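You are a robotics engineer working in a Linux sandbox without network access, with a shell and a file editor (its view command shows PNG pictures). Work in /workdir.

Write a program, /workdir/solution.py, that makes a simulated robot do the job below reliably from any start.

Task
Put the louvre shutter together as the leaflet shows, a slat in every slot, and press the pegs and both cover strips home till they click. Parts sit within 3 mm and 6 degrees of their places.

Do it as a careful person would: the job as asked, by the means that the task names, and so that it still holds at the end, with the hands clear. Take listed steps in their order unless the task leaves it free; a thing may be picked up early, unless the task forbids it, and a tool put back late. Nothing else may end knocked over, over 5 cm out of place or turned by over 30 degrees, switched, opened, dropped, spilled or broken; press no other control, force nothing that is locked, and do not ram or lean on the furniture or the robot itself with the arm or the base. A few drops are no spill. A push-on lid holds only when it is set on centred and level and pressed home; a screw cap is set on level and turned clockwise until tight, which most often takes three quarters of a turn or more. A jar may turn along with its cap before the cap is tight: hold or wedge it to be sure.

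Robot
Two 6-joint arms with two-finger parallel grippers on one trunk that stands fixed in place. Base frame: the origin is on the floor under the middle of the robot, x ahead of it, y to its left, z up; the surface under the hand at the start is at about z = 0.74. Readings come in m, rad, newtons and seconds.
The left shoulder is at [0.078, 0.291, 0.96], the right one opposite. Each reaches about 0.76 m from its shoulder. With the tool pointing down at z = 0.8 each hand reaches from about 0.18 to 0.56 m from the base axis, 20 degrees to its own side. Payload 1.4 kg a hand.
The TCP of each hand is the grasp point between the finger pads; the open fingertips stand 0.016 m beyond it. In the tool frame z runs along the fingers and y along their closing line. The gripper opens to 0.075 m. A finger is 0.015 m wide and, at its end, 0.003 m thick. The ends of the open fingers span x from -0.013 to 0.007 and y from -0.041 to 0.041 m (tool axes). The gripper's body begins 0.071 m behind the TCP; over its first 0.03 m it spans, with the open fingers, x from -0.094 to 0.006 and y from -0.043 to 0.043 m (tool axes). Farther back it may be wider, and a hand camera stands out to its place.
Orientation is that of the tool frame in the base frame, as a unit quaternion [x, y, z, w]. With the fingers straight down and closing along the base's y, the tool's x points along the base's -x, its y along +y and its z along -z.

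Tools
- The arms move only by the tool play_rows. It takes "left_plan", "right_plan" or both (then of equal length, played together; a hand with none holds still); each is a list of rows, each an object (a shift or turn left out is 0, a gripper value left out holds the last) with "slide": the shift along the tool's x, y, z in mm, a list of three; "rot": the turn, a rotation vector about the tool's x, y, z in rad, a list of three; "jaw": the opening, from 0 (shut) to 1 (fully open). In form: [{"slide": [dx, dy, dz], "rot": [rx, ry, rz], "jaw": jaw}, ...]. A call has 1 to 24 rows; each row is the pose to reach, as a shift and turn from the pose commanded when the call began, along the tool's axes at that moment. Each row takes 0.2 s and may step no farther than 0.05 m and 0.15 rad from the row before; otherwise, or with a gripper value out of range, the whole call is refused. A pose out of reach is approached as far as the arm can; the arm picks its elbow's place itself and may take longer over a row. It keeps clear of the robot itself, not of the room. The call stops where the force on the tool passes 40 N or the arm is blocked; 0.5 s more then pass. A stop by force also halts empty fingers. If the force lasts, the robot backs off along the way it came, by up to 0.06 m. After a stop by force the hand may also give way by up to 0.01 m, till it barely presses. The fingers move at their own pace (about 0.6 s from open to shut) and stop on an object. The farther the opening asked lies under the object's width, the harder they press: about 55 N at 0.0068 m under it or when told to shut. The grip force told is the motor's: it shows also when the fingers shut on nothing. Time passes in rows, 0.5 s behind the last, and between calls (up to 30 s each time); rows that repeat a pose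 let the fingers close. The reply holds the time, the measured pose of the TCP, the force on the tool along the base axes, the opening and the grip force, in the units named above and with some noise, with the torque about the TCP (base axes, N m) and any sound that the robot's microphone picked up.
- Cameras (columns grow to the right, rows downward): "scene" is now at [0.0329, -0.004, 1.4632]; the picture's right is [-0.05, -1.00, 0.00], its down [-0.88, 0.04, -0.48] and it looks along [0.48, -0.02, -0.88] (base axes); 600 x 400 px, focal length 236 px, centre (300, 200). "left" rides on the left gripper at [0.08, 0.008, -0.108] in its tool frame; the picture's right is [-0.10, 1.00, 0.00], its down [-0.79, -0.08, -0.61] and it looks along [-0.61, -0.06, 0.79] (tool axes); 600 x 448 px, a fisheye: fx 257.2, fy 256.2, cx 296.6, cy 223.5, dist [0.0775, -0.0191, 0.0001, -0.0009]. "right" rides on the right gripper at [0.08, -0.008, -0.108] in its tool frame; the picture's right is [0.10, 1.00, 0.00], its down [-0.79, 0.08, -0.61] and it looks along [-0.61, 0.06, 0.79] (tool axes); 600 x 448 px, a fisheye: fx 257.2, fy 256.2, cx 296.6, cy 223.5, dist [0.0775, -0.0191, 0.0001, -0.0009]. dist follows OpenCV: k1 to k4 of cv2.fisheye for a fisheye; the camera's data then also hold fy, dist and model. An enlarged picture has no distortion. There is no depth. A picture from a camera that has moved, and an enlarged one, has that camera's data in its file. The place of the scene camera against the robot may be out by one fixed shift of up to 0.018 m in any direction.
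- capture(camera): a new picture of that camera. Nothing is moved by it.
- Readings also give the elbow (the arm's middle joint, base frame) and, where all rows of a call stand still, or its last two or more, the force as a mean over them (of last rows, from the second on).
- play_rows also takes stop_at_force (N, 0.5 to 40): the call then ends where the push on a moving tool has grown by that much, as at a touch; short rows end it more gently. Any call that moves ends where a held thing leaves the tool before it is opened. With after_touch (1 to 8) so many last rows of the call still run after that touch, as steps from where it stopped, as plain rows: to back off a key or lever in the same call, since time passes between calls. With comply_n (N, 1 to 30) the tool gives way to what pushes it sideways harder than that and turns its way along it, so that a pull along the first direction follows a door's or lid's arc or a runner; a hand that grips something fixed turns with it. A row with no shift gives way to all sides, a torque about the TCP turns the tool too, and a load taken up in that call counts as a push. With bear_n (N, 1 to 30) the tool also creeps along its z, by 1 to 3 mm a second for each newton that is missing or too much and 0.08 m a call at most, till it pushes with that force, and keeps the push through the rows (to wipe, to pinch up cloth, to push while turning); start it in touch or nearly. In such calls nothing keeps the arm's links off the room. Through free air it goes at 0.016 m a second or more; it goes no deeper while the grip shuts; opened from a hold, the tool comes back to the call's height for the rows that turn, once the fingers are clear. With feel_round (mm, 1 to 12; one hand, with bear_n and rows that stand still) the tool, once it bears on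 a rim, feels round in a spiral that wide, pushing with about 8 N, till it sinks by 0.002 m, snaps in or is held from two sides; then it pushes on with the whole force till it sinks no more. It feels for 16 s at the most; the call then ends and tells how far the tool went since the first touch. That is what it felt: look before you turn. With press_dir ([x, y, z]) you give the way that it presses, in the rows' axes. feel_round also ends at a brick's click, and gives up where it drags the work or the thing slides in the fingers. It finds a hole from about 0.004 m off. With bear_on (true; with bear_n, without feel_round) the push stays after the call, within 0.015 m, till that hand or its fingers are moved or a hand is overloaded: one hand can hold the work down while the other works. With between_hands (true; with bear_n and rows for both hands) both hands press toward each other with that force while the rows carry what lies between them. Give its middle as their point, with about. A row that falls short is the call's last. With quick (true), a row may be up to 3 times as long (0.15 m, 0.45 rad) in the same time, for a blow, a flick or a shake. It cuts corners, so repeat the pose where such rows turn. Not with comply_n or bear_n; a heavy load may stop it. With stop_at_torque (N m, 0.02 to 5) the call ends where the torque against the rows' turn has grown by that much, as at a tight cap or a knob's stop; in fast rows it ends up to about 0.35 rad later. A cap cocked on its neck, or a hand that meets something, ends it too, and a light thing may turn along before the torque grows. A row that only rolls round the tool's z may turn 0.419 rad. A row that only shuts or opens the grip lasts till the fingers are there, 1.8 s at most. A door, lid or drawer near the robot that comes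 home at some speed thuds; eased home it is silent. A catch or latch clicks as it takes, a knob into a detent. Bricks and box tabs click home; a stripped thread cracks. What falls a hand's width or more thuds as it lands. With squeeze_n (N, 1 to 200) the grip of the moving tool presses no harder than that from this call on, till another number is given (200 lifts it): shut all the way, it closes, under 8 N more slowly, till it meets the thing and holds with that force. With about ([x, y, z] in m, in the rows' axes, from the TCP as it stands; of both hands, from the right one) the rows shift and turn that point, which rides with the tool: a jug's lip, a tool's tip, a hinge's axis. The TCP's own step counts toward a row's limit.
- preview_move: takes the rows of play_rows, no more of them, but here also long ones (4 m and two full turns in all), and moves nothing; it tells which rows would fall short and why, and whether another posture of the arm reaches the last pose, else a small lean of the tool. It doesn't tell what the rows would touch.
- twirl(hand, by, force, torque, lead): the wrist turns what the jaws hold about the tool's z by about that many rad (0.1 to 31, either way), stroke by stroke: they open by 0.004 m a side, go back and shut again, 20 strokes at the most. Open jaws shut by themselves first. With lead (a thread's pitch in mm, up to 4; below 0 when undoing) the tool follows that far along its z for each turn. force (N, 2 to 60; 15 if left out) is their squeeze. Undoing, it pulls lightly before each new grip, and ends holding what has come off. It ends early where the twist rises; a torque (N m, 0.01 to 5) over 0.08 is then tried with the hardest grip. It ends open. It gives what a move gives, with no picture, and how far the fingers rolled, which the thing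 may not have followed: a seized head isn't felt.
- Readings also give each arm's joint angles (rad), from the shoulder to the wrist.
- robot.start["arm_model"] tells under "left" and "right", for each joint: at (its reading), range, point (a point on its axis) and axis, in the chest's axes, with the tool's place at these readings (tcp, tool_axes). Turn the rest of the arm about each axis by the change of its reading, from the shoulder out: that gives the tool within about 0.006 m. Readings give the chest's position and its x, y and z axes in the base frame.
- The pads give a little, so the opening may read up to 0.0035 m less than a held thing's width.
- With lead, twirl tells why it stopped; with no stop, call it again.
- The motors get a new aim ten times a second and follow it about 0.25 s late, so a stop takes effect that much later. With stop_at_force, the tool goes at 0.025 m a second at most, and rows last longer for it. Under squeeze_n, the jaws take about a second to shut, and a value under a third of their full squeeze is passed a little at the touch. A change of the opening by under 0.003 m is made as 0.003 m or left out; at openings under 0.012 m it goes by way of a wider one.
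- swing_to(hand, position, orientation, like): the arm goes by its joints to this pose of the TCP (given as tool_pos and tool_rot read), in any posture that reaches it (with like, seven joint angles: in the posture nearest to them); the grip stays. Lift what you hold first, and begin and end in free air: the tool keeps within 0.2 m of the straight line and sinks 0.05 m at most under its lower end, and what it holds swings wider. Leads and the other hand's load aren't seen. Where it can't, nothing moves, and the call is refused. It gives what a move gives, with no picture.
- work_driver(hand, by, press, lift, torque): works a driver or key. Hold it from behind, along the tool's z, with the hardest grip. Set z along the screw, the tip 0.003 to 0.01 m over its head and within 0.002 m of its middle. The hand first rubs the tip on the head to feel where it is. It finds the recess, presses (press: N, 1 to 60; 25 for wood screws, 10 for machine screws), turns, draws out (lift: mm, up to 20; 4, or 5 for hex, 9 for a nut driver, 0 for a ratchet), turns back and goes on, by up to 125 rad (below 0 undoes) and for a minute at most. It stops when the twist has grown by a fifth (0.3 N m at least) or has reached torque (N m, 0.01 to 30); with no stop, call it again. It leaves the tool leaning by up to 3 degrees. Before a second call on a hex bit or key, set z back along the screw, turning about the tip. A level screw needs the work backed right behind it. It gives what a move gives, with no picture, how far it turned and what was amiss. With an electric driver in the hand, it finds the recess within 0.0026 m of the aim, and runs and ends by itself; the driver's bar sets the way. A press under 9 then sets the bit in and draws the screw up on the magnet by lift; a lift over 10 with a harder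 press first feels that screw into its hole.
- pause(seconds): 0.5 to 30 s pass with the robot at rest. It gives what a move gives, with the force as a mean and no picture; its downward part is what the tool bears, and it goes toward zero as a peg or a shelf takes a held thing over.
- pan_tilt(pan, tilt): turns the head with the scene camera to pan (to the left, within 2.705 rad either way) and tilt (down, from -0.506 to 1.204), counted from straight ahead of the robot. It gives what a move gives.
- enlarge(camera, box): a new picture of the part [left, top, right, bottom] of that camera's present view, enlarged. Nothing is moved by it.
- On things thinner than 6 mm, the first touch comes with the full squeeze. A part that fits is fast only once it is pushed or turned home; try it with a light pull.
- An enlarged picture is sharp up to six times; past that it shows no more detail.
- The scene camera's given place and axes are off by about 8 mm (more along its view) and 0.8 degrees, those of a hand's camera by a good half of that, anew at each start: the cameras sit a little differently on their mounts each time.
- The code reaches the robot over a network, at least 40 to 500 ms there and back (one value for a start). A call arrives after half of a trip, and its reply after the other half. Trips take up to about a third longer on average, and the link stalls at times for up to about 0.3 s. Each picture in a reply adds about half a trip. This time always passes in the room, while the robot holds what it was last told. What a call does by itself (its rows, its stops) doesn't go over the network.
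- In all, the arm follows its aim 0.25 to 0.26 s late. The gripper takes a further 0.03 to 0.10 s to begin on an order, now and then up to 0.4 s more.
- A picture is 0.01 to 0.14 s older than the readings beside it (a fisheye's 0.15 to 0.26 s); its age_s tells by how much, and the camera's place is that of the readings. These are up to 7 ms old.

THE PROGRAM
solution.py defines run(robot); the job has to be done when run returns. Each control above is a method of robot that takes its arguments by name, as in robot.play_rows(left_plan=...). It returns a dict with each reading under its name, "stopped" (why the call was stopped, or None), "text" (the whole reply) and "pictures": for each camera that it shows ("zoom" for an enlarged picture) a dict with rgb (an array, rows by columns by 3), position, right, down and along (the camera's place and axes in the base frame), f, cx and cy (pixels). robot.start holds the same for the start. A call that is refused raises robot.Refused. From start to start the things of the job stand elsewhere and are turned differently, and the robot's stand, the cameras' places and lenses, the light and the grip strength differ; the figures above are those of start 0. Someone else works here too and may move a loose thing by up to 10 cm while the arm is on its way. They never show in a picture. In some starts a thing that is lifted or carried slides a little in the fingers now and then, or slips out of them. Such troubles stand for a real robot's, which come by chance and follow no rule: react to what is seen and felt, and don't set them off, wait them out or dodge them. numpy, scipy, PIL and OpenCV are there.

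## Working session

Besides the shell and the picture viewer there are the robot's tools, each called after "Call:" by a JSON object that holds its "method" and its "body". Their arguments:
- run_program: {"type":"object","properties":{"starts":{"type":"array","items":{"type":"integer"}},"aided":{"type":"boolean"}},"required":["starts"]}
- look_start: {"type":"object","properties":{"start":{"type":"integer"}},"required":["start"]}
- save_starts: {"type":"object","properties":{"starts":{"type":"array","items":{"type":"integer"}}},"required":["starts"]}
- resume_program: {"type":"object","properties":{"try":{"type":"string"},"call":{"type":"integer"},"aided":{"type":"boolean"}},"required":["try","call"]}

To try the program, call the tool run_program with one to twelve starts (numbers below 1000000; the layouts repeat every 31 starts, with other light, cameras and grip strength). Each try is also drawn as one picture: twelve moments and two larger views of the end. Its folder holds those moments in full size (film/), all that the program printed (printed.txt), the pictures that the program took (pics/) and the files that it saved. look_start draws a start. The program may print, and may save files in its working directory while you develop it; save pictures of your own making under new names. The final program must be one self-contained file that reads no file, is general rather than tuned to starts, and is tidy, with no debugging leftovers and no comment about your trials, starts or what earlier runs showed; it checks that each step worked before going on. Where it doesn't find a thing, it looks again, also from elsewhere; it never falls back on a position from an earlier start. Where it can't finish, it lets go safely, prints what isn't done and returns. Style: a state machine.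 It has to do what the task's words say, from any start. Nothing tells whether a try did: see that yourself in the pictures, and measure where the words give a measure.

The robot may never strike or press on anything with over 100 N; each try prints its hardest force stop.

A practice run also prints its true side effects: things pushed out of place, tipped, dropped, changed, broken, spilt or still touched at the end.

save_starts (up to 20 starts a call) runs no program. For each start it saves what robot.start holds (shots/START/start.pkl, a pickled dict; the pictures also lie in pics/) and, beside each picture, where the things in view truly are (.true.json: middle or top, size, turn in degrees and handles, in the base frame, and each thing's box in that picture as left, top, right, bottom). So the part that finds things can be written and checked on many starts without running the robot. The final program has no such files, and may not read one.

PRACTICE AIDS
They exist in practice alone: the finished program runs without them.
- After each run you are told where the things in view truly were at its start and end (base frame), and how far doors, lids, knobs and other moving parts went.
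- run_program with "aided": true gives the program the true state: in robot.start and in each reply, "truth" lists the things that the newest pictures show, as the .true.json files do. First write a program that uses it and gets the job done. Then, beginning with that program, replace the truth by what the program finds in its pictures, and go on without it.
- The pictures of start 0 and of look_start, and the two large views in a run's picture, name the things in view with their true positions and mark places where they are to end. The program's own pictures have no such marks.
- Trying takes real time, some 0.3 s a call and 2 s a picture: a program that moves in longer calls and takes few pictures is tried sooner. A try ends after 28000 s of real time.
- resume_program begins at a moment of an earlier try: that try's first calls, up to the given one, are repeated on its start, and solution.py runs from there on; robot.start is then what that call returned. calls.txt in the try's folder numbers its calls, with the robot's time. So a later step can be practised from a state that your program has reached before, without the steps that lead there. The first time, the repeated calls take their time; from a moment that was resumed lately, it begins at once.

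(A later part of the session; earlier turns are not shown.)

```bash
cd /workdir; cat src/i_work.py
```

```text
# ---------------------------------------------------------------- the hands' skills

HOVER = 0.07
PRESS = (16, 21, 25, 29, 33)
SHOVED = on_plane(3 * MM, 0.02)
SLID, SWUNG = np.array([2.5, 0, 1, 0, 25, 0]) * MM, np.array([4, 0, 3, 0, 150, 0]) * MM


class Worker:
    """Takes, carries and presses parts, looking with the hand's camera before each fine move."""

    def __init__(self, cell, planner):
        self.cell, self.kit, self.planner = cell, cell.kit, planner

    def travel(self, hand, goal, jaw=None):
        hand.go(self.planner.route(hand, goal), jaw=jaw, hold=2)

    def hover(self, hand, T, jaw=None):
        self.travel(hand, raised(hand.arm.joints_for(T), HOVER), jaw)

    def park(self, hand):
        if np.abs(hand.arm.q - hand.rest).max() > 0.1:
            self.travel(hand, hand.rest)

    def withdraw(self, hand):
        """Takes a hand out of close quarters by the way it came."""
        way_out, hand.way_out = hand.way_out, None
        if way_out:
            hand.relax()
            hand.line(*way_out, learn=0, hold=2)

    def look(self, hand, parts, around=None):
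        """Tells for each part whether the hand's camera sees it where it is believed to be."""
        view = self.cell.hand_view(hand, around)
        SEEN.clear()  #dbg
        seen = {part: self.cell.see(view, part) for part in parts}
        print(NCALL[0], hand.name[0], 'look', *SEEN)  #dbg
        return seen

    def check_grip(self, hand):
        if not hand.holds():
            raise Setback(f'the {hand.held.name} is not in the fingers')

    def find_held(self, hand, view, landmarks=()):
        """Looks at a part that may have slid in the fingers; if that does not explain the picture, it has swung."""
        part, belief = hand.held, self.cell.belief
        self.check_grip(hand)
        hand.doubt_grip(SLID)
        score, cov = self.cell.fit(view, part).score, belief.cov.copy()
        if score < 0.75:
            hand.doubt_grip(SWUNG)
            print('swung?', round(score, 2), round(self.cell.fit(view, part).score, 2))  #dbg
            if self.cell.fit(view, part).score < max(score + 0.15, 0.7):
                belief.cov = cov
        SEEN.clear()  #dbg
        seen = {body: self.cell.see(view, body) for body in [part, *landmarks]}
        print(NCALL[0], hand.name[0], 'look held' if view.camera is hand.camera else 'look SCENE', *SEEN)  #dbg
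        return seen

    def calibrate(self, hand):
        """Finds the errors of an arm and its camera from a first look at the bars."""
        self.cell.find_fingers(hand)
        bars = [bar for bar in self.kit.bars if bar.known()]
        for y in (0.1, 0.2, 0.0):
            self.travel(hand, hand.arm.joints_for(tool_down(0, (0.42, y * hand.side, 0.88))))
            view = self.cell.hand_view(hand)
            fits = sorted((self.cell.fit(view, bar) for bar in bars), key=lambda fit: -fit.score * fit.count ** 0.5)
            SEEN.clear()  #dbg
            seen = [self.cell.see(view, fit.body, 0.6) for fit in fits if fit.count > 30]
            print(NCALL[0], 'calibrate', *SEEN)  #dbg
            hand.calibrated = seen.count(True) > 1
            if hand.calibrated:
                return
        raise Setback(f'the {hand.name} camera does not find the bars')

    def neighbours(self, part):
        """The part and those next to it, to steady the belief before the part itself is looked at."""
        mates = [p for p in self.kit.carried_by(part.parent) if part.parent and p is not part]
        mates.sort(key=lambda p: norm((p.world() - part.world())[:3, 3]))
        return [part.parent] * (part.parent is self.kit.holder) + [part] + mates[:2]

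    def landmarks(self, seat):
        """What shows where a seat is."""
        return sorted((part for part in self.kit.bars if part.seat), key=lambda part: part is not seat.host)

    @staticmethod
    def surroundings(part, margin):
        """Points round a peg, for an enlarged picture; larger parts need none."""
        if part.name == 'peg':
            return apply(part.world(), block(part.shape.half + margin * np.array([1, 1, 0.3])))
        return None

    def grasp(self, move):
        hand, part, grasp = move.hand, move.part, move.grasp

        def goal(out):
            return part.world() @ grasp.taken @ shift(z=-out)

        clear = (31 if part.bulky else 17) * MM
        self.hover(hand, goal(clear), grasp.opening)
        seen = self.look(hand, self.neighbours(part))[part]
        for _ in range(3):
            if seen:
                hand.line(goal(clear + 7 * MM), goal(clear), hold=2)
                seen = self.look(hand, [part], self.surroundings(part, 22 * MM))[part]
            if not seen:
                self.kit.lose(part)
                raise Setback(f'the {part.name} is not where it was')
            hand.way_out = [goal(clear)]
            hand.line(goal(clear - 2 * MM), goal(0), pace=6 * MM, learn=0)
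            miss = twist(goal(0), hand.tool())
            say(hand, 'at grasp', mm(miss))  #dbg
            if norm(miss[:3]) < 5 * MM:
                break
            part.doubt(on_plane(2 * MM, 0.01))
        else:
            raise Setback(f'the fingers do not get round the {part.name}')
        hand.grip(SHUT)
        part.origin = part.parent, part.T @ grasp.turn
        part.put(hand.arm, inv(grasp.held @ from_twist(miss * (1, 0, 1, 0, 1, 0))), np.zeros(6))
        hand.held, hand.way_out = part, None
        hand.doubt_grip(np.array([1.2, 0.3, 0.8 + 10 * abs(grasp.roll), 8, 15, 5]) * MM)

    def fetch(self, move):
        hand, part = move.hand, move.part
        self.grasp(move)
        if not part.seat:
            hand.line(shift(z=26 * MM) @ hand.tool(), pace=7 * MM)
        self.check_grip(hand)
        if part.name == 'strip':
            self.look(hand, [part])

    def release(self, hand, parent, T, sigma):
        """Lets the held part go, believing it at a pose, and draws the fingers back."""
        part, opening = hand.held, hand.span() + (7 if hand.held.name == 'slat' else 12) * MM
        hand.relax()
        part.place(parent, T, sigma)
        hand.held = hand.way_out = None
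        hand.grip(opening)
        hand.line(hand.tool() @ shift(z=-(36 if part.bulky else 20) * MM), learn=0, hold=2)

    def lay(self, hand, target):
        """Lays the held part down on the bench."""
        part = hand.held

        def goal(up):
            return shift(z=up) @ target @ inv(part.T)

        self.hover(hand, goal(20 * MM))
        self.find_held(hand, self.cell.hand_view(hand))
        hand.line(goal(15 * MM), goal(6 * MM))
        hand.line(goal(0), pace=4 * MM, force=-(1.5 + part.weight) * EZ, learn=0)
        say(hand, 'laid', mm(twist(goal(0), hand.tool())))  #dbg
        moved = part.world() @ inv(target)
        T = flat(*part.world()[:2, 3], target[2, 3], yaw_of(moved)) @ pose(target[:3, :3])
        self.release(hand, None, T, np.zeros(6))
        part.shoved(SHOVED)
        if not self.look(hand, [part])[part]:
            self.kit.lose(part)
            raise Setback(f'the {part.name} is not where it was laid')

    def draw(self, move):
        """Slides the rack along by one of its slats."""
        hand, slat, rack = move.hand, move.part, self.kit.rack
        way, lift = (move.target - slat.world())[:3, 3], shift(z=3 * MM)
        self.grasp(move)
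        start = hand.tool()
        try:
            self.check_grip(hand)
            hand.line(lift @ start, shift(*way) @ lift @ start, pace=8 * MM, force=1.5 * unit(way), learn=0, hold=2)
        finally:
            moved = unit(way) * (unit(way) @ (hand.tool() - start)[:3, 3])
            say(hand, 'drawn', mm(way), mm((hand.tool() - start)[:3, 3]))  #dbg
            self.kit.drawn -= moved[0]
            rack.place(None, shift(*moved) @ rack.world(), SHOVED)
            self.release(hand, rack, rack.world() @ slat.origin[1], Kit.IN_RACK)
        if not self.look(hand, self.neighbours(slat))[slat]:
            raise Setback('the slat rack is not where it was drawn')

    def rake(self, move):
        """Draws a bar nearer with the back of a finger that lies on its far edge."""
        hand, bar = move.hand, move.part
        way = (move.target - bar.world())[:3, 3]

        def goal(up):
            return shift(z=up) @ bar.world() @ move.grasp.taken

        self.hover(hand, goal(20 * MM), SHUT)
        if not self.look(hand, [bar])[bar]:
            self.kit.lose(bar)
            raise Setback(f'the {bar.name} is not where it was')
        hand.line(goal(22 * MM), goal(12 * MM))
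        hand.way_out = [goal(25 * MM)]
        hand.line(goal(0), pace=4 * MM, force=-2.5 * EZ, learn=0)
        say(hand, 'on the edge', mm((hand.tool() - goal(0))[:3, 3]))  #dbg
        hand.line(shift(*way) @ goal(0), pace=6 * MM, force=(1 + bar.weight) * unit(way) - 2.5 * EZ, learn=0)
        say(hand, 'raked', mm(way), mm((hand.tool() - goal(0))[:3, 3]))  #dbg
        moved = unit(way) * (unit(way) @ (hand.tool() - goal(0))[:3, 3])
        bar.place(None, shift(*moved) @ bar.world(), on_plane(8 * MM, 0.08))
        hand.way_out = [shift(z=25 * MM) @ hand.tool()]
        self.withdraw(hand)
        if not self.look(hand, [bar])[bar]:
            self.kit.lose(bar)
            raise Setback(f'the {bar.name} is not where it was drawn')

    def touch(self, hand, part, local, landmarks):
        """Sets the shut fingers on a part."""
        def goal(out):
            return part.world() @ local @ shift(z=-out)

        self.hover(hand, goal(12 * MM), SHUT)
        if self.look(hand, landmarks)[landmarks[0]] is False:
            raise Setback(f'the {landmarks[0].name} is not where it was')
        hand.line(goal(14 * MM), goal(6 * MM))
        hand.way_out = [goal(22 * MM)]
        hand.line(goal(4 * MM), goal(-3 * MM), pace=4 * MM, learn=0)

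    def brace(self, hand, seat, bulks):
        """Holds the first stile down with a hand's fingertips, if the other arm leaves room for it."""
        cost, local = self.planner.bracing(hand, seat, self.kit.layout(self.cell.other(hand).held), bulks)
        print('brace', round(cost, 1), mm(local[:3, 3]))  #dbg
        if np.isfinite(cost):
            self.touch(hand, seat.host, local, self.landmarks(seat))
            hand.push(hand.tool(), -22 * EZ)
            say(hand, 'braced', mm(twist(seat.host.world() @ local, hand.tool())))  #dbg
            seat.host.doubt(on_plane(1.5 * MM, 0.008))
        return bool(np.isfinite(cost))

    def tamp(self, seat, x, forces, most_proud):
        """Presses on a part with the fingertips, ever harder till it snaps; tells how far it stood out at first."""
        part, layout, snaps = seat.part, self.kit.layout(), self.cell.snaps
        spot = shift(x, 0, part.shape.half[2])
        yaws = (0, np.pi) if part.name == 'slat' else ALL_ROUND
        options = [(*self.planner.fingering(hand, part.world(), spot[None], np.zeros(1), layout, yaws=yaws), hand)
                   for hand in self.cell.hands]
        cost, local, hand = min(options, key=lambda option: option[0])
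        if np.isinf(cost):
            raise Setback(f'no hand gets at the {part.name}')
        self.park(self.cell.other(hand))
        self.touch(hand, part, local, self.landmarks(seat) + [part])
        home, heights = self.kit.seat_pose(seat) @ seat.turn @ local, []

        def proud():
            return (apply(home, FINGERTIP * EZ) - apply(hand.tool(), FINGERTIP * EZ)) @ seat.direction()

        for force in forces:
            if self.cell.snaps == snaps and min(heights, default=0) < most_proud:
                hand.push(shift(*(3 * MM - proud()) * seat.direction()) @ home, force * seat.direction())
                heights.append(proud())
                say(hand, 'tamped', force, mm(proud()), mm(twist(home, hand.tool())))  #dbg
        seat.snaps += self.cell.snaps - snaps
        height = min(height for height, force in zip(heights, forces) if force < 26)
        self.withdraw(hand)
        self.settle(seat, 0 if seat.snaps else height)
        self.look(hand, self.landmarks(seat) + [part])
        print('   to go', mm(self.kit.to_go(seat, part)))  #dbg
        return height

    def settle(self, seat, proud):
        """Believes a part in its seat, about that far out."""
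        sigma = np.abs(seat.outside(2 * MM + max(proud, 0) / 2)[:3, 3]) + 0.6 * MM
        T = self.kit.seat_pose(seat) @ seat.outside(max(proud, 0)) @ seat.turn
        seat.part.place(seat.host, T, np.r_[sigma, 0.005, 0.005, 0.012])


Knack = collections.namedtuple('Knack', 'bite light firm short rock')
KNACKS = {'rail': Knack(6 * MM, 4, 6, 0.0, (0, 0.025, 0.012)),
          'stile': Knack(6 * MM, 5, 7, 0.0, (0.025, 0, 0.004)),
          'peg': Knack(6 * MM, 4, 5, 4 * MM, (0, 0, 0.15)),
          'slat': Knack(10 * MM, 0, 3.5, 0.0, (0, 0, 0)),
          'strip': Knack(5.5 * MM, 4, 5, 3 * MM, (0.02, 0, 0.008))}


class Fitting:
    """Brings the part that a hand holds into a seat.

    Its knack tells how deep it is once it has surely entered, the pushes (N) for entering and for
    going on, how far short of home the fingers may leave it, and how to rock it when it sticks.
    """
    RAIL_PLAY = np.array([0.4, 0.5, 0, 0, 0, 7]) * MM
    PROBES = np.array([0, 0, 0, 1.8, -1.8, 3.5, -3.5]) * MM

    def __init__(self, worker, move):
        self.worker, self.kit, self.cell = worker, worker.kit, worker.cell
        self.hand, self.seat, self.part = move.hand, move.seat, move.part
        self.knack, self.eyes, self.bias = KNACKS[self.part.name], [self.hand], np.zeros(3)
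        self.level = self.part in self.kit.bars
        self.bearing = (1 + self.part.weight) * self.level
        ends = self.part.grasps.turns
        off = inv(self.kit.seat_pose(self.seat)) @ (self.part.world() if self.part.seat else move.target)
        self.seat.turn = ends[(ends * off).sum((1, 2)).argmax()]

    def run(self):
        if self.part.seat:
            self.brace()
            self.send_home()
            return self.let_go()
        self.arrive()
        self.brace()
        for attempt, probe in enumerate(self.PROBES):
            self.line_up(probe)
            if self.enter() and self.send_home():
                return self.let_go()
            self.back_off(second_opinion=attempt > 0)
        raise Setback(f'the {self.part.name} does not enter its seat')

    def goal(self, out, rock=0):
        """The tool's pose with the part that far out; a slight lean is let be, as mending it stirs up friction."""
        part, seat = self.part, self.seat
        T = shift(*self.bias) @ self.kit.seat_pose(seat, bool(part.seat)) @ seat.outside(out) @ seat.turn
        most = np.array([0.012, 0.01, min(0.25 * MM / part.shape.half[0], 0.012)]) * (0.4 if part.seat else 1)
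        lean, foot = np.clip(twist(T, part.world())[3:], -most, most), shift(z=-part.shape.half[2])
        return T @ foot @ turn(*lean + rock * np.array(self.knack.rock)) @ inv(foot) @ inv(part.T)

    def to_go(self):
        return self.kit.to_go(self.seat, self.part)

    def shoved(self, share=1.0):
        """Allows for what a push may have moved."""
        first = self.kit.stiles[0]
        first.doubt(share * SHOVED)
        for rail in self.kit.rails if self.level else ():
            if rail.parent is first:
                rail.doubt(share * self.RAIL_PLAY)

    def landmarks(self):
        return [bar for bar in self.worker.landmarks(self.seat) if bar is not self.part]

    def look(self):
        for eye in self.eyes:
            self.worker.look(eye, [self.part] + self.landmarks(), self.worker.surroundings(self.part, 35 * MM))

    def viewpoint(self, T):
        """The tool pose nearest to T, across the stiles, where the held part's near end shows before the bench."""
        hand, part, across = self.hand, self.part, self.seat.host.world()[:3, 1]
        box = block(part.shape.half)
        end = apply(part.T, box[box[:, 0] * part.T[0, 0] > 0])
        wood = [(p.shape, U) for p, U in self.kit.layout(part).items() if {'slat'} != {p.name, part.name} <= PALE]
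        for aside in sorted(np.arange(-60, 61, 5) * MM, key=abs):
            U = shift(*aside * across) @ T
            eye = apply(U, hand.mount[:3, 3])
            rays = unit(apply(U, end) - eye)
            if (leeway(hand.arm.rough_joints(U)) > 0.1
                    and all(np.isinf(first_hit(eye, rays, shape, W, 6 * MM)).all() for shape, W in wood)):
                return U
        return T

    def arrive(self, second_opinion=False):
        """Looks at the part and its seat from a little above it, on request with the scene camera as well."""
        hand, seat, worker = self.hand, self.seat, self.worker
        q = raised(hand.arm.joints_for(shift(z=25 * MM * self.level) @ self.goal(seat.depth + 8 * MM)), HOVER)
        if self.part.name in ('slat', 'strip'):
            q = hand.arm.joints_for(self.viewpoint(hand.arm.pose_at(q)))
        worker.travel(hand, q)
        if worker.find_held(hand, self.cell.hand_view(hand), self.landmarks())[seat.host] is False:
            raise Setback(f'the {seat.host.name} is not where it was')
        if second_opinion:
            view = self.cell.scene_view(apply(self.part.world(), block(self.part.shape.half + 30 * MM)))
            worker.find_held(hand, view, self.landmarks())

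    def brace(self):
        hand, other = self.hand, self.cell.other(self.hand)
        if self.level:
            bulks = [hand.bulk(T) for T in (None, self.goal(self.seat.depth), self.goal(0))]
            self.eyes += [other] * self.worker.brace(other, self.seat, bulks)
            if not self.part.seat:
                hand.line(shift(z=8 * MM) @ self.goal(self.seat.depth + 11 * MM))

    def line_up(self, probe):
        """Brings the part before the mouth; a slat comes in a little low, where its slot's floor guides it."""
        hand, way, slat = self.hand, self.seat.direction(), self.part.name == 'slat'
        ready, low = self.seat.depth + (6 if slat else 4) * MM, unit(np.cross(np.cross(EZ, way), way)) * slat
        self.bias = probe * unit(np.cross(hand.tool()[:3, 1], way)) * (not self.level) + 0.6 * MM * low
        for _ in range(3):
            hand.line(self.goal(ready + 7 * MM), self.goal(ready), pace=7 * MM, learn=0.5 * (not self.level), hold=2)
            self.look()
            say(hand, 'ready', mm(twist(self.goal(ready), hand.tool())))  #dbg
            miss = (hand.tool() - self.goal(ready))[:3, 3] * (1, 1, not self.level)
            if norm(np.cross(miss, way)) < (1.6 if slat else 1.3) * MM:
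                break
        hand.way_out = [self.goal(ready), shift(z=25 * MM) @ self.goal(ready)]

    def slide(self, until, most, stuck=False):
        """Slides the part on; where it sticks, rocks it and pushes harder, up to a limit.

        Bars slide on the bench, which brings them to the height of their mates.
        """
        hand, way = self.hand, self.seat.direction()
        stiffness, force, stride = 1 / (hand.give(way) ** 2 @ STIFFNESS), 0.3 * self.bearing, 15 * MM
        for _ in range(14):
            before = self.to_go()
            if before < until + MM:
                return True
            aim, rocked = max(before - stride, until - MM), stuck or not any(self.knack.rock)
            rocks = (1, -1, 1, -1, 0) if stuck and any(self.knack.rock) else (0,)
            hand.line(self.goal(before - MM), *(self.goal(aim, rock) for rock in rocks),
                      force=force * way - self.bearing * EZ, pace=4 * MM, learn=0)
            after = self.to_go()
            say(hand, 'slide', round(force, 1), len(rocks), mm(after), mm(twist(self.goal(after), hand.tool())))  #dbg
            stuck = before - after < max(0.4 * (before - aim), 0.7 * MM)
            if stuck and rocked and force >= most:
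                break
            force = np.clip(force + max(0.6 * stiffness * (after - aim), 1.2 * stuck), 0, most)
            stride = MM if stuck else np.clip(2 * (before - after), 3 * MM, 15 * MM if force < most or not most else 4 * MM)
        return self.to_go() < until + MM

    def enter(self):
        inside = self.seat.depth - self.knack.bite
        if not self.slide(max(inside - 2 * MM, 3 * MM), self.knack.light) or self.level:
            self.shoved()
            self.look()
        if self.to_go() < inside:
            self.seat.fill(self.part)
        return self.to_go() < inside

    def back_off(self, second_opinion):
        self.worker.check_grip(self.hand)
        if self.part.seat:
            self.seat.vacate()
        self.hand.line(self.goal(self.seat.depth + 8 * MM), pace=6 * MM, learn=0)
        self.shoved(0.5)
        if self.level or (self.part.name == 'peg' and not second_opinion):
            self.hand.doubt_grip(SLID / 2)
        else:
            self.arrive(second_opinion)

    def send_home(self):
        """Pushes the part as far as the fingers can take it; beside a rail they cannot follow a slat."""
        hand, seat, way, snaps = self.hand, self.seat, self.seat.direction(), self.cell.snaps
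        short = 21 * MM if seat is self.kit.slat_seats[-1] else self.knack.short
        self.bias = self.bias / 3
        self.slide(short, self.knack.firm)
        if self.level:
            self.square_up()
        for force in PRESS[:4] if seat.name == 'peg' else ():
            if self.cell.snaps == snaps:
                hand.push(self.goal(max(self.to_go() - 3 * MM, 0)), force * way)
                say(hand, 'pressed', force, mm(self.to_go()), mm(twist(self.goal(0), hand.tool())))  #dbg
        seat.snaps += self.cell.snaps - snaps
        return seat.name != 'slat' or self.to_go() < short + 10 * MM

    def square_up(self):
        """The first stile gives way a little under the push, so the joint is looked at and mended."""
        for _ in range(4):
            self.hand.line(self.goal(self.to_go()), force=-self.bearing * EZ, pace=4 * MM, learn=0, hold=2)
            self.shoved()
            self.look()
            say(self.hand, 'square', mm(self.to_go()), mm(self.kit.skew(self.seat, self.part)))  #dbg
            if self.to_go() < MM and self.kit.skew(self.seat, self.part) < 0.005:
                return
            self.slide(-0.5 * MM, self.knack.firm, stuck=True)

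    def let_go(self):
        hand, seat, part, worker = self.hand, self.seat, self.part, self.worker
        left = self.to_go()
        if len(self.eyes) > 1:
            hand.relax()
            worker.withdraw(self.eyes[1])
        worker.release(hand, seat.host, part.world(), SHOVED)
        worker.settle(seat, left)
        self.shoved(0.6)
        seen = [worker.look(eye, self.landmarks() + [part])[part] for eye in self.eyes]
        print('   seated', part.name, mm(left), mm(twist(seat.host.world() @ seat.local @ seat.turn, part.world())))  #dbg
        if False in seen and True not in seen and not seat.snaps:
            self.kit.lose(part)
            raise Setback(f'the {part.name} is not seen in its seat')
```

```bash
cd /workdir; cat src/j_job.py dev/hooks.py dev/lib.py dev/sum.py dev/seat.sh
```

```text
# ---------------------------------------------------------------- the job

class Job:
    """The state machine: each state is a method that does its work and returns the next state."""
    MOST_SETBACKS = 7
    TAMPS = {'peg': [(0, PRESS)] * 5, 'slat': [(0, (2, 3, 4)), (0, (3, 5, 7))],
             'strip': [(0, PRESS[:3]), (0, PRESS[:4]), (40 * MM, PRESS[:4]), (-40 * MM, PRESS[:4]), (0, PRESS)]}

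    def __init__(self, robot):
        self.cell = Cell(robot)
        self.kit, self.hands = self.cell.kit, self.cell.hands
        self.planner = self.worker = self.site = self.seat = self.move = None
        self.setbacks = collections.Counter()

    def run(self, state):
        while state:
            try:
                state = state()
            except (Setback, self.cell.robot.Refused, np.linalg.LinAlgError) as trouble:
                print(f'Setback: {trouble}')
                self.setbacks[self.seat] += 1
                state = self.recover if self.setbacks[self.seat] <= self.MOST_SETBACKS else None

    def clear_view(self):
        """Takes the arms out of the scene camera's view, the left one straight back, as a wall stands beside it."""
        left, right = self.hands
        start, rest = forward(left.side, left.aim), forward(left.side, left.rest)
        left.play([inverse(left.side, between(start, rest, share)) for share in np.linspace(0.1, 1, 10)])
        right.play([right.rest])
        self.cell.call('pan_tilt', pan=-0.08, tilt=1.0)
        self.cell.call('pause', seconds=0.5)
        return self.survey

    def survey(self):
        self.planner = Planner(self.cell, Survey(self.cell).bench)
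        self.worker = Worker(self.cell, self.planner)
        return self.search

    def search(self):
        missing = [part.name for part in self.kit.pieces if not part.known()]
        if missing:
            raise Setback('not found: ' + ', '.join(missing))
        return self.prepare

    def prepare(self):
        for hand in self.hands:
            if not hand.calibrated:
                self.worker.calibrate(hand)
                self.worker.park(hand)
        if self.kit.seats[0].part:
            return self.choose
        self.site, self.move = self.planner.choose_site()
        return self.begin if self.move else self.choose

    def choose(self):
        self.seat = seat = next((seat for seat in self.kit.seats if not seat.done), None)
        if seat is None:
            return None
        if seat.part:
            return self.inspect
        if self.kit.seats[0].part:
            self.site = self.kit.stiles[0].world()
        hand = next((hand for hand in self.hands if hand.held), None)
        if hand:
            self.move = self.planner.going_on(hand, self.kit.layout(hand.held), self.site, seat)
        else:
            self.move = self.planner.next_move(self.kit.layout(), self.site, seat)
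        return self.begin

    def begin(self):
        if not self.move:
            raise Setback(f'no hand can bring a {self.seat.name} to its place')
        self.worker.park(self.cell.other(self.move.hand))
        if self.move.skill in ('lay', 'insert') and not self.move.hand.held:
            self.worker.fetch(self.move)
        return getattr(self, self.move.skill)

    def rake(self):
        self.worker.rake(self.move)
        return self.choose

    def draw(self):
        self.worker.draw(self.move)
        return self.choose

    def lay(self):
        move = self.move
        self.worker.lay(move.hand, move.target)
        if move.seat:
            move.seat.fill(move.part)
        return self.choose

    def insert(self):
        Fitting(self.worker, self.move).run()
        return self.choose

    def inspect(self):
        """Judges how a part sits: it is done, or its joint has to be mended, or it has to be pressed home."""
        seat, part = self.seat, self.seat.part
        gap, skew = self.kit.to_go(seat, part), self.kit.skew(seat, part)
        print('   inspect', part.name, mm(gap), mm(skew), seat.snaps, seat.presses)  #dbg
        if part not in self.kit.bars:
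            seat.done = gap < 2.5 * MM if part.name == 'slat' else seat.snaps > 0
            return self.choose if seat.done else self.press_home
        seat.done, seat.presses = seat.presses > 1 or (gap < 1.5 * MM and skew < 0.012), seat.presses + 1
        return self.choose if seat.done else self.mend(seat)

    def mend(self, seat):
        """Plans to take a bar where it sits and push it home once more."""
        self.move = self.planner.transfer(seat.part, self.kit.layout(), self.kit.seat_pose(seat), seat)
        return self.begin if self.move else self.choose

    def press_home(self):
        """A peg that stays far out meets a joint that is not shut; a slat or strip that does so has missed its seat."""
        seat, tamps = self.seat, self.TAMPS[self.seat.name]
        most_proud = {'peg': np.inf, 'slat': 30 * MM, 'strip': 4.5 * MM}[seat.name]
        proud = self.worker.tamp(seat, *tamps[min(seat.presses, len(tamps) - 1)], most_proud)
        seat.presses += 1
        home = proud < 3 * MM if seat.name == 'slat' else proud < 1.3 * MM and seat.presses >= len(tamps)
        seat.done = home or seat.snaps > 0
        if seat.done:
            return self.choose
        if seat.name == 'peg' and seat.presses == 2:
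            return self.mend(self.kit.frame_seats[-1])
        if seat.presses < len(tamps) and proud < most_proud:
            return self.choose
        if seat.name != 'peg':
            self.kit.lose(seat.part)
        raise Setback(f'the {seat.name} does not go home')

    def recover(self):
        """Frees the hands and parks them. What has entered its seat is left there; a bar is laid back."""
        hands = sorted(self.hands, key=lambda hand: not hand.held) if self.worker else []
        for hand in hands:
            part = hand.held
            if part and part.seat:
                proud = self.kit.to_go(part.seat, part)
                self.worker.release(hand, part.seat.host, part.world(), SHOVED)
                self.worker.settle(part.seat, proud)
            elif part and not hand.holds():
                hand.held = None
                self.kit.lose(part)
                on_drop(self, hand, part)  #dbg
            self.worker.withdraw(hand)
        for hand in reversed(hands):
            if hand.held and hand.held.bulky:
                self.worker.lay(hand, hand.held.origin[1])
            self.worker.park(hand)
        return self.survey


def run(robot):
    job = Job(robot)
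    job.run(job.clear_view)


# ======== dev hooks
import pickle, time
np.set_printoptions(precision=4, suppress=True, linewidth=170)
WALL=[0,0]; SEEN=[]; LOG=[]; CALLS=[]; NCALL=[0]
def _clean(r): return {k:v for k,v in r.items() if k not in('pictures','arm_model')}
_call=Cell.call
def call(self,control,**a):
    t0=time.time(); r=_call(self,control,**a); NCALL[0]+=1; WALL[0]+=time.time()-t0
    CALLS.append(dict(n=NCALL[0],wall=time.time()-t0,control=control,a=a,r=_clean(r),q={H.name:H.arm.q.copy() for H in self.hands}))
    if r.get('heard'): print(f"[{NCALL[0]}] SOUND",r.get('heard'))
    if r['stopped']: print(f"[{NCALL[0]}] STOP {r['stopped'][:150]}")
    if 'out of reach' in r['text']: print(f"[{NCALL[0]}] SHORT",[l[50:] for l in r['text'].splitlines() if 'out of reach' in l])
    return r
Cell.call=call
_picture=Cell.picture
def picture(self,camera,box=None):
    t0=time.time(); p=_picture(self,camera,box); NCALL[0]+=1; WALL[1]+=time.time()-t0
    pickle.dump(dict(n=NCALL[0],tag=str(NCALL[0]),cam=camera,box=box,pic=p,r=CALLS[-1]['r'] if CALLS else None),_LOG); _LOG.flush(); return p
Cell.picture=picture
def dump():
    print('wall calls/pics',np.round(WALL),'cpu',round(time.process_time()))
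    pickle.dump(CALLS,open('calls.pkl','wb'))
import sys,types,builtins,traceback
_OUT=open('out.txt','w',buffering=1); _LOG=open('logs.pkl','wb')
def print(*a,**k): builtins.print(*a,**k,file=_OUT)
def _alias():
    m=types.ModuleType('<run_path>'); m.__dict__.update(globals()); sys.modules['<run_path>']=m
def say(h,*tag):
    print(NCALL[0],h.name[0],*tag,'F',np.round(h.force,1),'w',round(h.width*1e3,1))
def mm(v): return np.round(np.asarray(v)*1e3,1)
def save_state(j):
    _alias(); c=j.cell; r=c.robot; c.robot=None; o=c.overview; c.overview=None
    pickle.dump((j,NCALL[0]),open(f'state_{NCALL[0]}.pkl','wb')); c.robot=r; c.overview=o
_choose=Job.choose
def choose(self):
    for s in self.kit.seats:
        if self.setbacks[s]>=SKIP and not s.done and s not in self.kit.frame_seats and not any(h.held for h in self.hands): s.done=True; print('SKIPPED',s.name)
    n=sum(s.done for s in self.kit.seats)
    if n in (17,19) and n not in REVIEWED: REVIEWED.append(n); review(self)
    if n>=UNTIL or time.time()-T0>BUDGET: return None
    seat=next((s for s in self.kit.seats if not s.done),None)
    if seat and not seat.part: save_state(self)
    return _choose(self)
Job.choose=choose
REVIEWED=[]
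def review(j):
    for h in j.hands: j.worker.park(h)
    k=j.kit; v=j.cell.scene_view(apply(k.stiles[0].world()@FRAME_BOX[0],block(FRAME_BOX[1]))); k.stiles[0].doubt(SHOVED)
    fits=[]
    for s in k.seats:
        if s.part:
            if s.name in('slat','peg','strip'): s.part.doubt(np.r_[0,0,2e-3,0,0.02*(s.name!='peg'),0])
            SEEN.clear(); j.cell.see(v,s.part); fits.append(SEEN[0]+f'>{k.to_go(s,s.part)*1e3:.1f}')
    print(NCALL[0],'REVIEW',*fits)
_begin=Job.begin
def begin(self):
    m=self.move
    if m:
        g=m.grasp; extra=('roll',g.roll,'taken',mm(g.taken[:3,3]),'lean',np.round(g.taken[:2,2],2)) if g else ('held',)
        print(f'=== {NCALL[0]} t={CALLS[-1]["r"]["time"] if CALLS else 0} wall={time.time()-T0:.0f} seat',self.kit.seats.index(self.seat or self.kit.seats[0]),m.hand.name,m.part.name,'mend' if m.part.seat else m.skill+'!'*(m.skill=='lay' and not m.seat),round(m.cost,1),*extra)
    return _begin(self)
Job.begin=begin
T0=time.time()
def run(robot):
    try:
        if RESUME:
            _alias(); j,NCALL[0]=pickle.load(open(RESUME,'rb')); j.cell.robot=robot; j.cell.scene_view(); j.run(j.choose)
        else:
            j=Job(robot); j.run(j.clear_view)
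        print('END',[int(s.done) for s in j.kit.seats])
    except Exception: print(traceback.format_exc())
    dump()

def on_drop(j,hand,part):
    print('DROP',part.name,mm(part.world()[:3,3]))
_search=Job.search
def search(j):
    c,w=j.cell,j.worker
    for part in list(j.kit.pieces):
        if not part.found and part.origin:
            P=part.world(); at=np.r_[P[:2,3],BAR_Z]; views=[c.scene_view(at+block((.15,.15,.02)))]
            truth=[c.robot.capture(camera='scene').get('truth')]; NCALL[0]+=1
            hand=j.move.hand
            try:
                w.travel(hand,hand.arm.joints_for(tool_down(0,at+(0,0,.11))),OPENING); views.append(c.hand_view(hand)); truth.append(c.robot.capture(camera=hand.name).get('truth')); NCALL[0]+=1; w.park(hand)
            except Setback as e: print(e)
            _alias(); r=c.robot; c.robot=None; pickle.dump((j,part,views,truth),open(f'drop_{NCALL[0]}.pkl','wb')); c.robot=r
            if part.origin[0] is not None:
                part.put(*part.origin,on_plane(.002,.02)); part.found=c.see(views[0],part,.7)
                print('RESCUE back in place',part.found)
                if not part.found:
                    part.put(None,shift(2,2,0),on_plane(.002,.02)); j.kit.pieces.remove(part); part.name='lost'; j.seat.done=True; print('SKIPPED',j.seat.name)
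    return _search(j)
Job.search=search
import glob,pickle,sys,time,json
for _f in sorted(glob.glob('/workdir/src/*.py')): exec(compile(open(_f).read(),_f,'exec'))
SEEN=[]; NCALL=[0]
np.set_printoptions(precision=4,suppress=True,linewidth=170)
def save(ims,cols=1,fn='/tmp/a.png'):
    w=max(i.shape[1] for i in ims); rows=[]
    for k in range(0,len(ims),cols):
        h=max(i.shape[0] for i in ims[k:k+cols]); r=np.zeros((h,w*cols,3),np.uint8)
        for j,i in enumerate(ims[k:k+cols]): r[:i.shape[0],j*w:j*w+i.shape[1]]=np.clip(i,0,255) if i.ndim==3 else np.clip(i,0,255)[...,None]
        rows.append(r)
    cv2.imwrite(fn,np.vstack(rows)[...,::-1])
def log_of(s): return pickle.load(open(f'/workdir/runs/{"011" if s<10 else "012"}_start{s}/log.pkl','rb'))
def draw_fit(im,f,sc=1,col=(0,255,0)):
    if len(f.edges)<1: return im
    px,n,J=f.project(f.offset); w,s=f.measure(px,n,3)
    for u,a,b in zip(px,w,s): cv2.circle(im,tuple(np.round((u+.5)*sc-.5).astype(int).tolist()),1 if sc>1 else 0,col if b>0 and abs(a)<1 else (255,0,0),-1)
    return im
def rectify(v,T,ax,lim,res,at=0):
    a=np.arange(lim[0],lim[1],res); b=np.arange(lim[2],lim[3],res)[::-1]
    X=np.full((len(b),len(a),3),float(at)); X[...,ax[0]]=a[None]; X[...,ax[1]]=b[:,None]
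    u=v.project(apply(T,X)); im=cv2.remap(v.rgb,u[...,0].astype(np.float32),u[...,1].astype(np.float32),cv2.INTER_CUBIC)
    return np.clip(im,0,255).astype(np.uint8),a,b
def grid(im,a,b,step=.005):
    im=im.copy()
    for x in np.arange(np.ceil(a.min()/step),a.max()/step):
        i=int(np.argmin(abs(a-x*step))); im[::4,i]=(0,255,255) if x%2==0 else (0,120,255)
        if x%2==0: cv2.putText(im,f'{x*step*1000:.0f}',(i+1,10),0,.35,(255,255,255))
    for y in np.arange(np.ceil(b.min()/step),b.max()/step):
        i=int(np.argmin(abs(b-y*step))); im[i,::4]=(0,255,255) if y%2==0 else (0,120,255)
        if y%2==0: cv2.putText(im,f'{y*step*1000:.0f}',(1,i-1),0,.35,(255,255,255))
    return im
import types
def load_state(fn):
    m=types.ModuleType('<run_path>'); m.__dict__.update(globals()); sys.modules['<run_path>']=m
    return pickle.load(open(fn,'rb'))[0]
def log_at(run):
    import os
    if os.path.exists(f'/workdir/runs/{run}/log.pkl'): return {l['n']:l for l in pickle.load(open(f'/workdir/runs/{run}/log.pkl','rb'))}
    f=open(f'/workdir/runs/{run}/logs.pkl','rb'); o={}
    while True:
        try: l=pickle.load(f); o[l['n']]=l
        except EOFError: return o
COLS=[(255,0,0),(0,160,0),(0,0,255),(220,140,0),(160,0,200),(0,170,170),(0,0,0)]
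def scatter(series,xl,yl,title='',size=300,line=False):
    im=np.full((size,size,3),255,np.uint8)
    def P(x,y): return int((x-xl[0])/(xl[1]-xl[0])*size),int(size-(y-yl[0])/(yl[1]-yl[0])*size)
    cv2.line(im,P(xl[0],0),P(xl[1],0),(200,200,200)); cv2.line(im,P(0,yl[0]),P(0,yl[1]),(200,200,200)); cv2.rectangle(im,(0,0),(size-1,size-1),(0,0,0))
    for c,(x,y) in zip(itertools.cycle(COLS),series):
        for a,b in zip(x,y):
            if np.isfinite(a+b): cv2.circle(im,P(a,b),2,c,-1)
    cv2.putText(im,f'{title} x{xl} y{yl}',(3,12),0,.38,(0,0,0)); return im
import sys,re,glob
for d in sorted(glob.glob(f'/workdir/runs/{sys.argv[1]}_*'),key=lambda s:int(s.split('start')[1])):
    print('##',d.split('/')[-1]); cur=None; out=[]
    for l in open(d+'/out.txt'):
        m=re.match(r'=== (\d+) t=([\d.]+) wall=\S+ seat (\d+) (\w)\w+ (\w+) (\S+)',l)
        if m: out.append(f'{m[1]}:s{m[3]}{m[4]}'+('' if m[6] in('insert','lay') else f'({m[6]})'))
        elif ' ready ' in l: out[-1]+='.'
        elif 'SOUND' in l: out[-1]+='*' if 'snap' in l else '~'
        elif 'to go' in l: out[-1]+='T'
        elif l.startswith('Setback'): out.append('!['+l[9:].strip().replace('the ','')+']')
        elif l.startswith(('DROP','SKIPPED','Traceback','END','RESCUE')) or 'SHORT' in l: out.append('<'+l.strip()[:70]+'>')
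        elif 'STOP' in l: out.append('<STOP '+l.split('hand):')[-1][:28]+'>')
    print(' '.join(out))
#!/bin/bash
# seat.sh run n  : the log from call n to the next seat
awk -v n="=== $2 " 'index($0,n)==1{p=1;print;next} /^===/{p=0} p' /workdir/runs/$1/out.txt | sed -e 's/ [a-z]*:0.00\/0\/0.0//g' -e 's/  */ /g' -e 's/\[ /[/g' -e 's/ \]/]/g' | cut -c1-150
```

```bash
cd /workdir; python3 dev/sum.py 034; cat dev/ov.py; cat dev/gap.py dev/calls.py
```

```text
## 034_start1
18:s0r ![stile is not where it was] 27:s0r(rake) 36:s0l 53:s1l. 87:s2r. 124:s3r <[139] SHORT ["rm can: row 16 (row 16: the arm would meet the robot's b>... 167:s4r......* 217:s5r...* 244:s6r...* 271:s7r...* 300:s8l.....T 347:s9l... 374:s10l..... 409:s11l.. 430:s12l. 452:s13l. 471:s14l.. 492:s15l. 511:s16l... ![slat is not seen in its seat] <RESCUE back in place False> <SKIPPED slat> 553:s17l..*T 583:s18l...*T <END [1, 1, 1, 1, 1, 1, 1, 1, 1, 1, 1, 1, 1, 1, 1, 1, 1, 1, 1]>
## 034_start6
18:s0r 34:s1r.... 67:s2r. 104:s3r.. 145:s3l(mend) 172:s4r..* 198:s5r..* 225:s6r.* 246:s7r. <STOP  the arm was blocked (hand o>TT 299:s7l(mend)*T 333:s8l.....T 392:s9l.... 427:s10l. 447:s11l... 470:s12l................. ![slat does not enter its seat] 569:s12l... 585:s13l.. 606:s14l. 628:s15l...T 663:s16l.T 696:s17l.*T 724:s18l <STOP  the held thing left the too> ![left hand was stopped on its way] <DROP strip [401.9 406.8 787.4]> <RESCUE back in place True> 742:s18l..*T <END [1, 1, 1, 1, 1, 1, 1, 1, 1, 1, 1, 1, 1, 1, 1, 1, 1, 1, 1]>
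## 034_start10
18:s0r(rake) 27:s0r(lay!) 42:s0r 57:s1l. 93:s2r. 129:s3r(lay!) 145:s3l... 194:s4r...* 223:s5l.* 247:s6r...* 277:s7r...* 303:s8l(draw) 316:s8l.. 338:s9l. 357:s10l... 384:s11l... 411:s12l(draw) 422:s12l. 446:s13l........ 492:s14l....T 537:s15l...T 574:s16l........... ![slat does not enter its seat] 659:s16l.....T 703:s17l.....*T 746:s18l.. ![stile is not where it was] ![stile is not where it was] <SKIPPED strip> <END [1, 1, 1, 1, 1, 1, 1, 1, 1, 1, 1, 1, 1, 1, 1, 1, 1, 1, 1]>
## 034_start11
18:s0r 35:s1l.. 77:s2r.. 116:s3r ![stile is not where it was] 124:s3r ![stile is not where it was] 145:s3r. 187:s4r...* 217:s5l...* 250:s6r........T <STOP  the force on the tool passe>T 332:s6l(mend) <[344] SHORT ['arm can: row 5 (row 5: the arm would meet the other arm;> <[345] SHORT ['rm can: row 1 (row 1: the arm would meet the other arm; > ![left hand was stopped on its way] <[348] SHORT ['rm can: row 2 (row 2: the arm would meet the other arm; > ![left hand was stopped on its way] <SKIPPED peg> 355:s7r.* 380:s8l.. 407:s9l.. 430:s10l... 454:s11l... 477:s12l... 500:s13l.T 532:s14l.. 553:s15l.T 584:s16l..T 616:s17l.*T 643:s18l..*T <END [1, 1, 1, 1, 1, 1, 1, 1, 1, 1, 1, 1, 1, 1, 1, 1, 1, 1, 1]>
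## 034_start12
18:s0r(lay!) 34:s0r(lay!) ![rail is not where it was] 40:s0l(rake) 49:s0r(lay!) 66:s0l(rake) 75:s0r 93:s1r... 124:s2r. 158:s3r(lay!) 174:s3l. 211:s4r...........T*T 328:s5l.* 351:s6r.* 375:s7r ![peg is not where it was] <RESCUE back in place True> 387:s7r ![peg is not where it was] <RESCUE back in place True> <SKIPPED peg> 399:s8l(draw) 410:s8l...T 448:s9l. 468:s10l.. 490:s11l...... 539:s12l... 562:s13l... 587:s14l. 606:s15l.. 627:s16l.T 657:s17l......*T 715:s18l.. ![stile is not where it was] ![stile is not where it was] <SKIPPED strip> <END [1, 1, 1, 1, 1, 1, 1, 1, 1, 1, 1, 1, 1, 1, 1, 1, 1, 1, 1]>
## 034_start13
18:s0r(rake) 27:s0r(lay!) 43:s0r 59:s1l. 99:s2r. 134:s3r(lay!) 150:s3l...... 226:s4r..* 254:s5r.* 279:s6r..* 305:s7r..* 327:s8l(draw) 340:s8l... 365:s9l... 390:s10l(draw) 401:s10l... 425:s11l...T 466:s12l...T 499:s13l.T 532:s14l.T 566:s15l.T 597:s16l <STOP  the held thing left the too> ![left hand was stopped on its way] <DROP slat [393.6  71.9 829.6]> <RESCUE back in place False> <SKIPPED slat> 616:s17l.....*T 663:s18l...*T <END [1, 1, 1, 1, 1, 1, 1, 1, 1, 1, 1, 1, 1, 1, 1, 1, 1, 1, 1]>
## 034_start14
18:s0r(lay!) 34:s0r 51:s1l. 88:s2r.. 128:s3r(lay!) 144:s3l.. 184:s4r...* 213:s5r...* 241:s6r......* 281:s7r ![peg is not where it was] <RESCUE back in place True> 293:s7r ![peg is not where it was] <RESCUE back in place True> <SKIPPED peg> 305:s8l(draw) 316:s8l... 341:s9l... 366:s10l(draw) 377:s10l...T 416:s11l ![stile is not where it was] 431:s11l.. 445:s12l... 469:s13l..... 513:s14l... 536:s15l. 555:s16l. 575:s17l..*T 605:s18l. ![stile is not where it was] ![stile is not where it was] <SKIPPED strip> <END [1, 1, 1, 1, 1, 1, 1, 1, 1, 1, 1, 1, 1, 1, 1, 1, 1, 1, 1]>
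## 034_start15
18:s0r(lay!) 33:s0l(lay!) 49:s0r 67:s1l. 105:s2r. 141:s2r(mend) 177:s3r(lay!) 194:s3l...... 266:s4r...* 292:s5r ![peg is not where it was] <RESCUE back in place True> 304:s5r ![peg is not where it was] <RESCUE back in place True> <SKIPPED peg> 316:s6r.* 341:s7r ![peg is not where it was] <RESCUE back in place True> 353:s7r ![peg is not where it was] <RESCUE back in place True> <SKIPPED peg> 365:s8l(draw) 376:s8l.. 399:s9l... 424:s10l...T 457:s11l(draw) 468:s11l..T 509:s12l. 528:s13l...T 564:s14l. 583:s15l. 602:s16l..T 634:s17l...*T 665:s18l... ![stile is not where it was] ![stile is not where it was] <SKIPPED strip> <END [1, 1, 1, 1, 1, 1, 1, 1, 1, 1, 1, 1, 1, 1, 1, 1, 1, 1, 1]>
## 034_start16
18:s0r(lay!) 33:s0r 49:s1l. 85:s2r. 119:s3r. 157:s4r.* 179:s5r...* 206:s6r..* 232:s7r. <STOP  the arm was blocked (hand o>TT 283:s7r(mend)*T 319:s8l(draw) 331:s8l...T 370:s9l...T 412:s10l ![slat is not where it was] <RESCUE back in place True> 421:s10l... 446:s11l(draw) 457:s11l.....T 506:s12l... 529:s13l... 552:s14l... 576:s15l... 603:s16l.T 633:s17l...*T 664:s18l <STOP  the held thing left the too> ![left hand was stopped on its way] <DROP strip [544.3 340.  789.1]> <RESCUE back in place True> ![no hand can bring a strip to its place] <SKIPPED strip> <END [1, 1, 1, 1, 1, 1, 1, 1, 1, 1, 1, 1, 1, 1, 1, 1, 1, 1, 1]>
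## 034_start17
18:s0l 33:s1l <STOP  the held thing left the too> ![left hand was stopped on its way] <DROP rail [407.1  18.1 809.3]> 45:s1l <[59] SHORT ["arm can: row 6 (row 6: the arm would meet the robot's bod>. 82:s2r <[97] SHORT ["rm can: row 5 (row 5: the arm would meet the robot's body>. 117:s3r. 205:s4r...* 231:s5r..* 256:s6r.* 277:s7r...* 304:s8l... 329:s9l...... 371:s10l.... 402:s11l.. 423:s12l... 446:s13l... 469:s14l. 488:s15l. 507:s16l...T 547:s17l..*T 577:s18l...*T <END [1, 1, 1, 1, 1, 1, 1, 1, 1, 1, 1, 1, 1, 1, 1, 1, 1, 1, 1]>
## 034_start18
18:s0r 35:s1l. 72:s2r ![rail is not where it was] 80:s2r(lay!) ![rail is not where it was] 90:s2r(lay!) 106:s2r. ![no hand can bring a stile to its place] ![no hand can bring a stile to its place] ![no hand can bring a stile to its place] ![no hand can bring a stile to its place] ![no hand can bring a stile to its place] ![no hand can bring a stile to its place] ![no hand can bring a stile to its place] ![no hand can bring a stile to its place] <END [1, 1, 1, 0, 0, 0, 0, 0, 0, 0, 0, 0, 0, 0, 0, 0, 0, 0, 0]>
## 034_start19
18:s0r 34:s1l. 70:s2r. 105:s3r... 167:s4r...* 195:s5r..* 219:s6r.* 242:s7r...* 268:s8l.. 290:s9l.. 311:s10l.. 332:s11l. 351:s12l.......... ![slat does not enter its seat] 434:s12l. 448:s13l. 467:s14l.. 488:s15l. 507:s16l. ![slat is not seen in its seat] <RESCUE back in place False> <SKIPPED slat> 536:s17l..*T 575:s18l...*T <END [1, 1, 1, 1, 1, 1, 1, 1, 1, 1, 1, 1, 1, 1, 1, 1, 1, 1, 1]>
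"""ov.py run:n0:n[:name] ... -> crops round the fitted bodies, /tmp/a.png"""
import sys; sys.path.insert(0,'/workdir/dev')
from replay import *
import numpy as np,cv2
tiles=[]
for arg in sys.argv[1:]:
    run,n0,n1,*name=arg.split(':'); n0,n1=int(n0),int(n1); got=[]
    def patch(G,j):
        C=G['Cell']; old=C.see
        def see(self,view,body,least=None):
            if G['NCALL'][0]==n1:
                fit=self.fit(view,body)
                if len(fit.edges):
                    px,nn,J=fit.project(fit.offset); w,s=fit.measure(px,nn,3); got.append((view,body.name,px,(s>0)&(abs(w)<1),fit.score))
            return old(self,view,body,least)
        C.see=see
    replay(run,n0,n1,patch)
    sel=[g for g in got if not name or g[1]==name[0]][:1 if name else 99]; P=np.vstack([g[2] for g in sel]); c=(P.min(0)+P.max(0))/2; r=max(np.ptp(P,axis=0).max()/2+25,45); sc=300/r
    M=np.array([[sc,0,300-sc*c[0]],[0,sc,300-sc*c[1]]]); im=cv2.warpAffine(np.uint8(got[0][0].rgb),M,(600,600),flags=cv2.INTER_CUBIC)
    for g in got:
        for u,ok in zip(g[2],g[3]): cv2.circle(im,tuple(np.round(M@np.r_[u,1]).astype(int).tolist()),1,(0,255,0) if ok else (255,0,0),-1)
    cv2.putText(im,arg+' '+' '.join(f'{g[4]:.2f}' for g in sel),(4,14),0,.5,(255,255,255)); tiles.append(im)
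while len(tiles)%min(3,len(tiles)): tiles.append(tiles[0]*0)
k=min(3,len(tiles)); cv2.imwrite('/tmp/a.png',np.vstack([np.hstack(tiles[i:i+k]) for i in range(0,len(tiles),k)])[...,::-1])
import pickle,sys,numpy as np
for run in sys.argv[1:]:
    C=pickle.load(open(f'/workdir/runs/{run}/calls.pkl','rb')); last=None; print(run)
    marks={int(l.split()[1]):' '.join(l.split()[4:9]) for l in open(f'/workdir/runs/{run}/out.txt') if l.startswith('===')}
    for c in C:
        for n in sorted(k for k in marks if k<c['n']): print('   --',n,marks.pop(n))
        t=c['r'].get('truth') or []
        S=[x for x in t if x['name']=='slotted stile']; R=[x for x in t if x['name']=='tenoned rail']
        if len(S)==2 and len(R)==2:
            d=np.linalg.norm(np.subtract(S[0]['centre'],S[1]['centre']))
            if d<.17:
                s=str([(round(x['centre'][0]*1e3),round(x['centre'][1]*1e3),x['yaw']) for x in S+R])+f' d={d*1e3:.1f}'
                if s!=last: print(c['n'],s)
                last=s
        if c['n']>340: break
import pickle,sys,numpy as np
np.set_printoptions(precision=1,suppress=True,linewidth=200)
run,a,b=sys.argv[1],int(sys.argv[2]),int(sys.argv[3])
for c in pickle.load(open(f'/workdir/runs/{run}/calls.pkl','rb')):
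    if a<=c['n']<=b:
        for h in('left','right'):
            p=c['a'].get(h+'_plan')
            if p:
                r=c['r']; print(c['n'],h[0],len(p),'rows',np.array(p[-1]['slide']),np.array(p[-1]['rot'])*1e3,[round(x['jaw']*75,1) for x in p if 'jaw' in x],'pos',np.array(r[h+'_tool_pos'])*1e3,'F',np.array(r[h+'_force']),'w',round(r[h+'_grip_width']*1e3,1),r.get('heard') or '')
```

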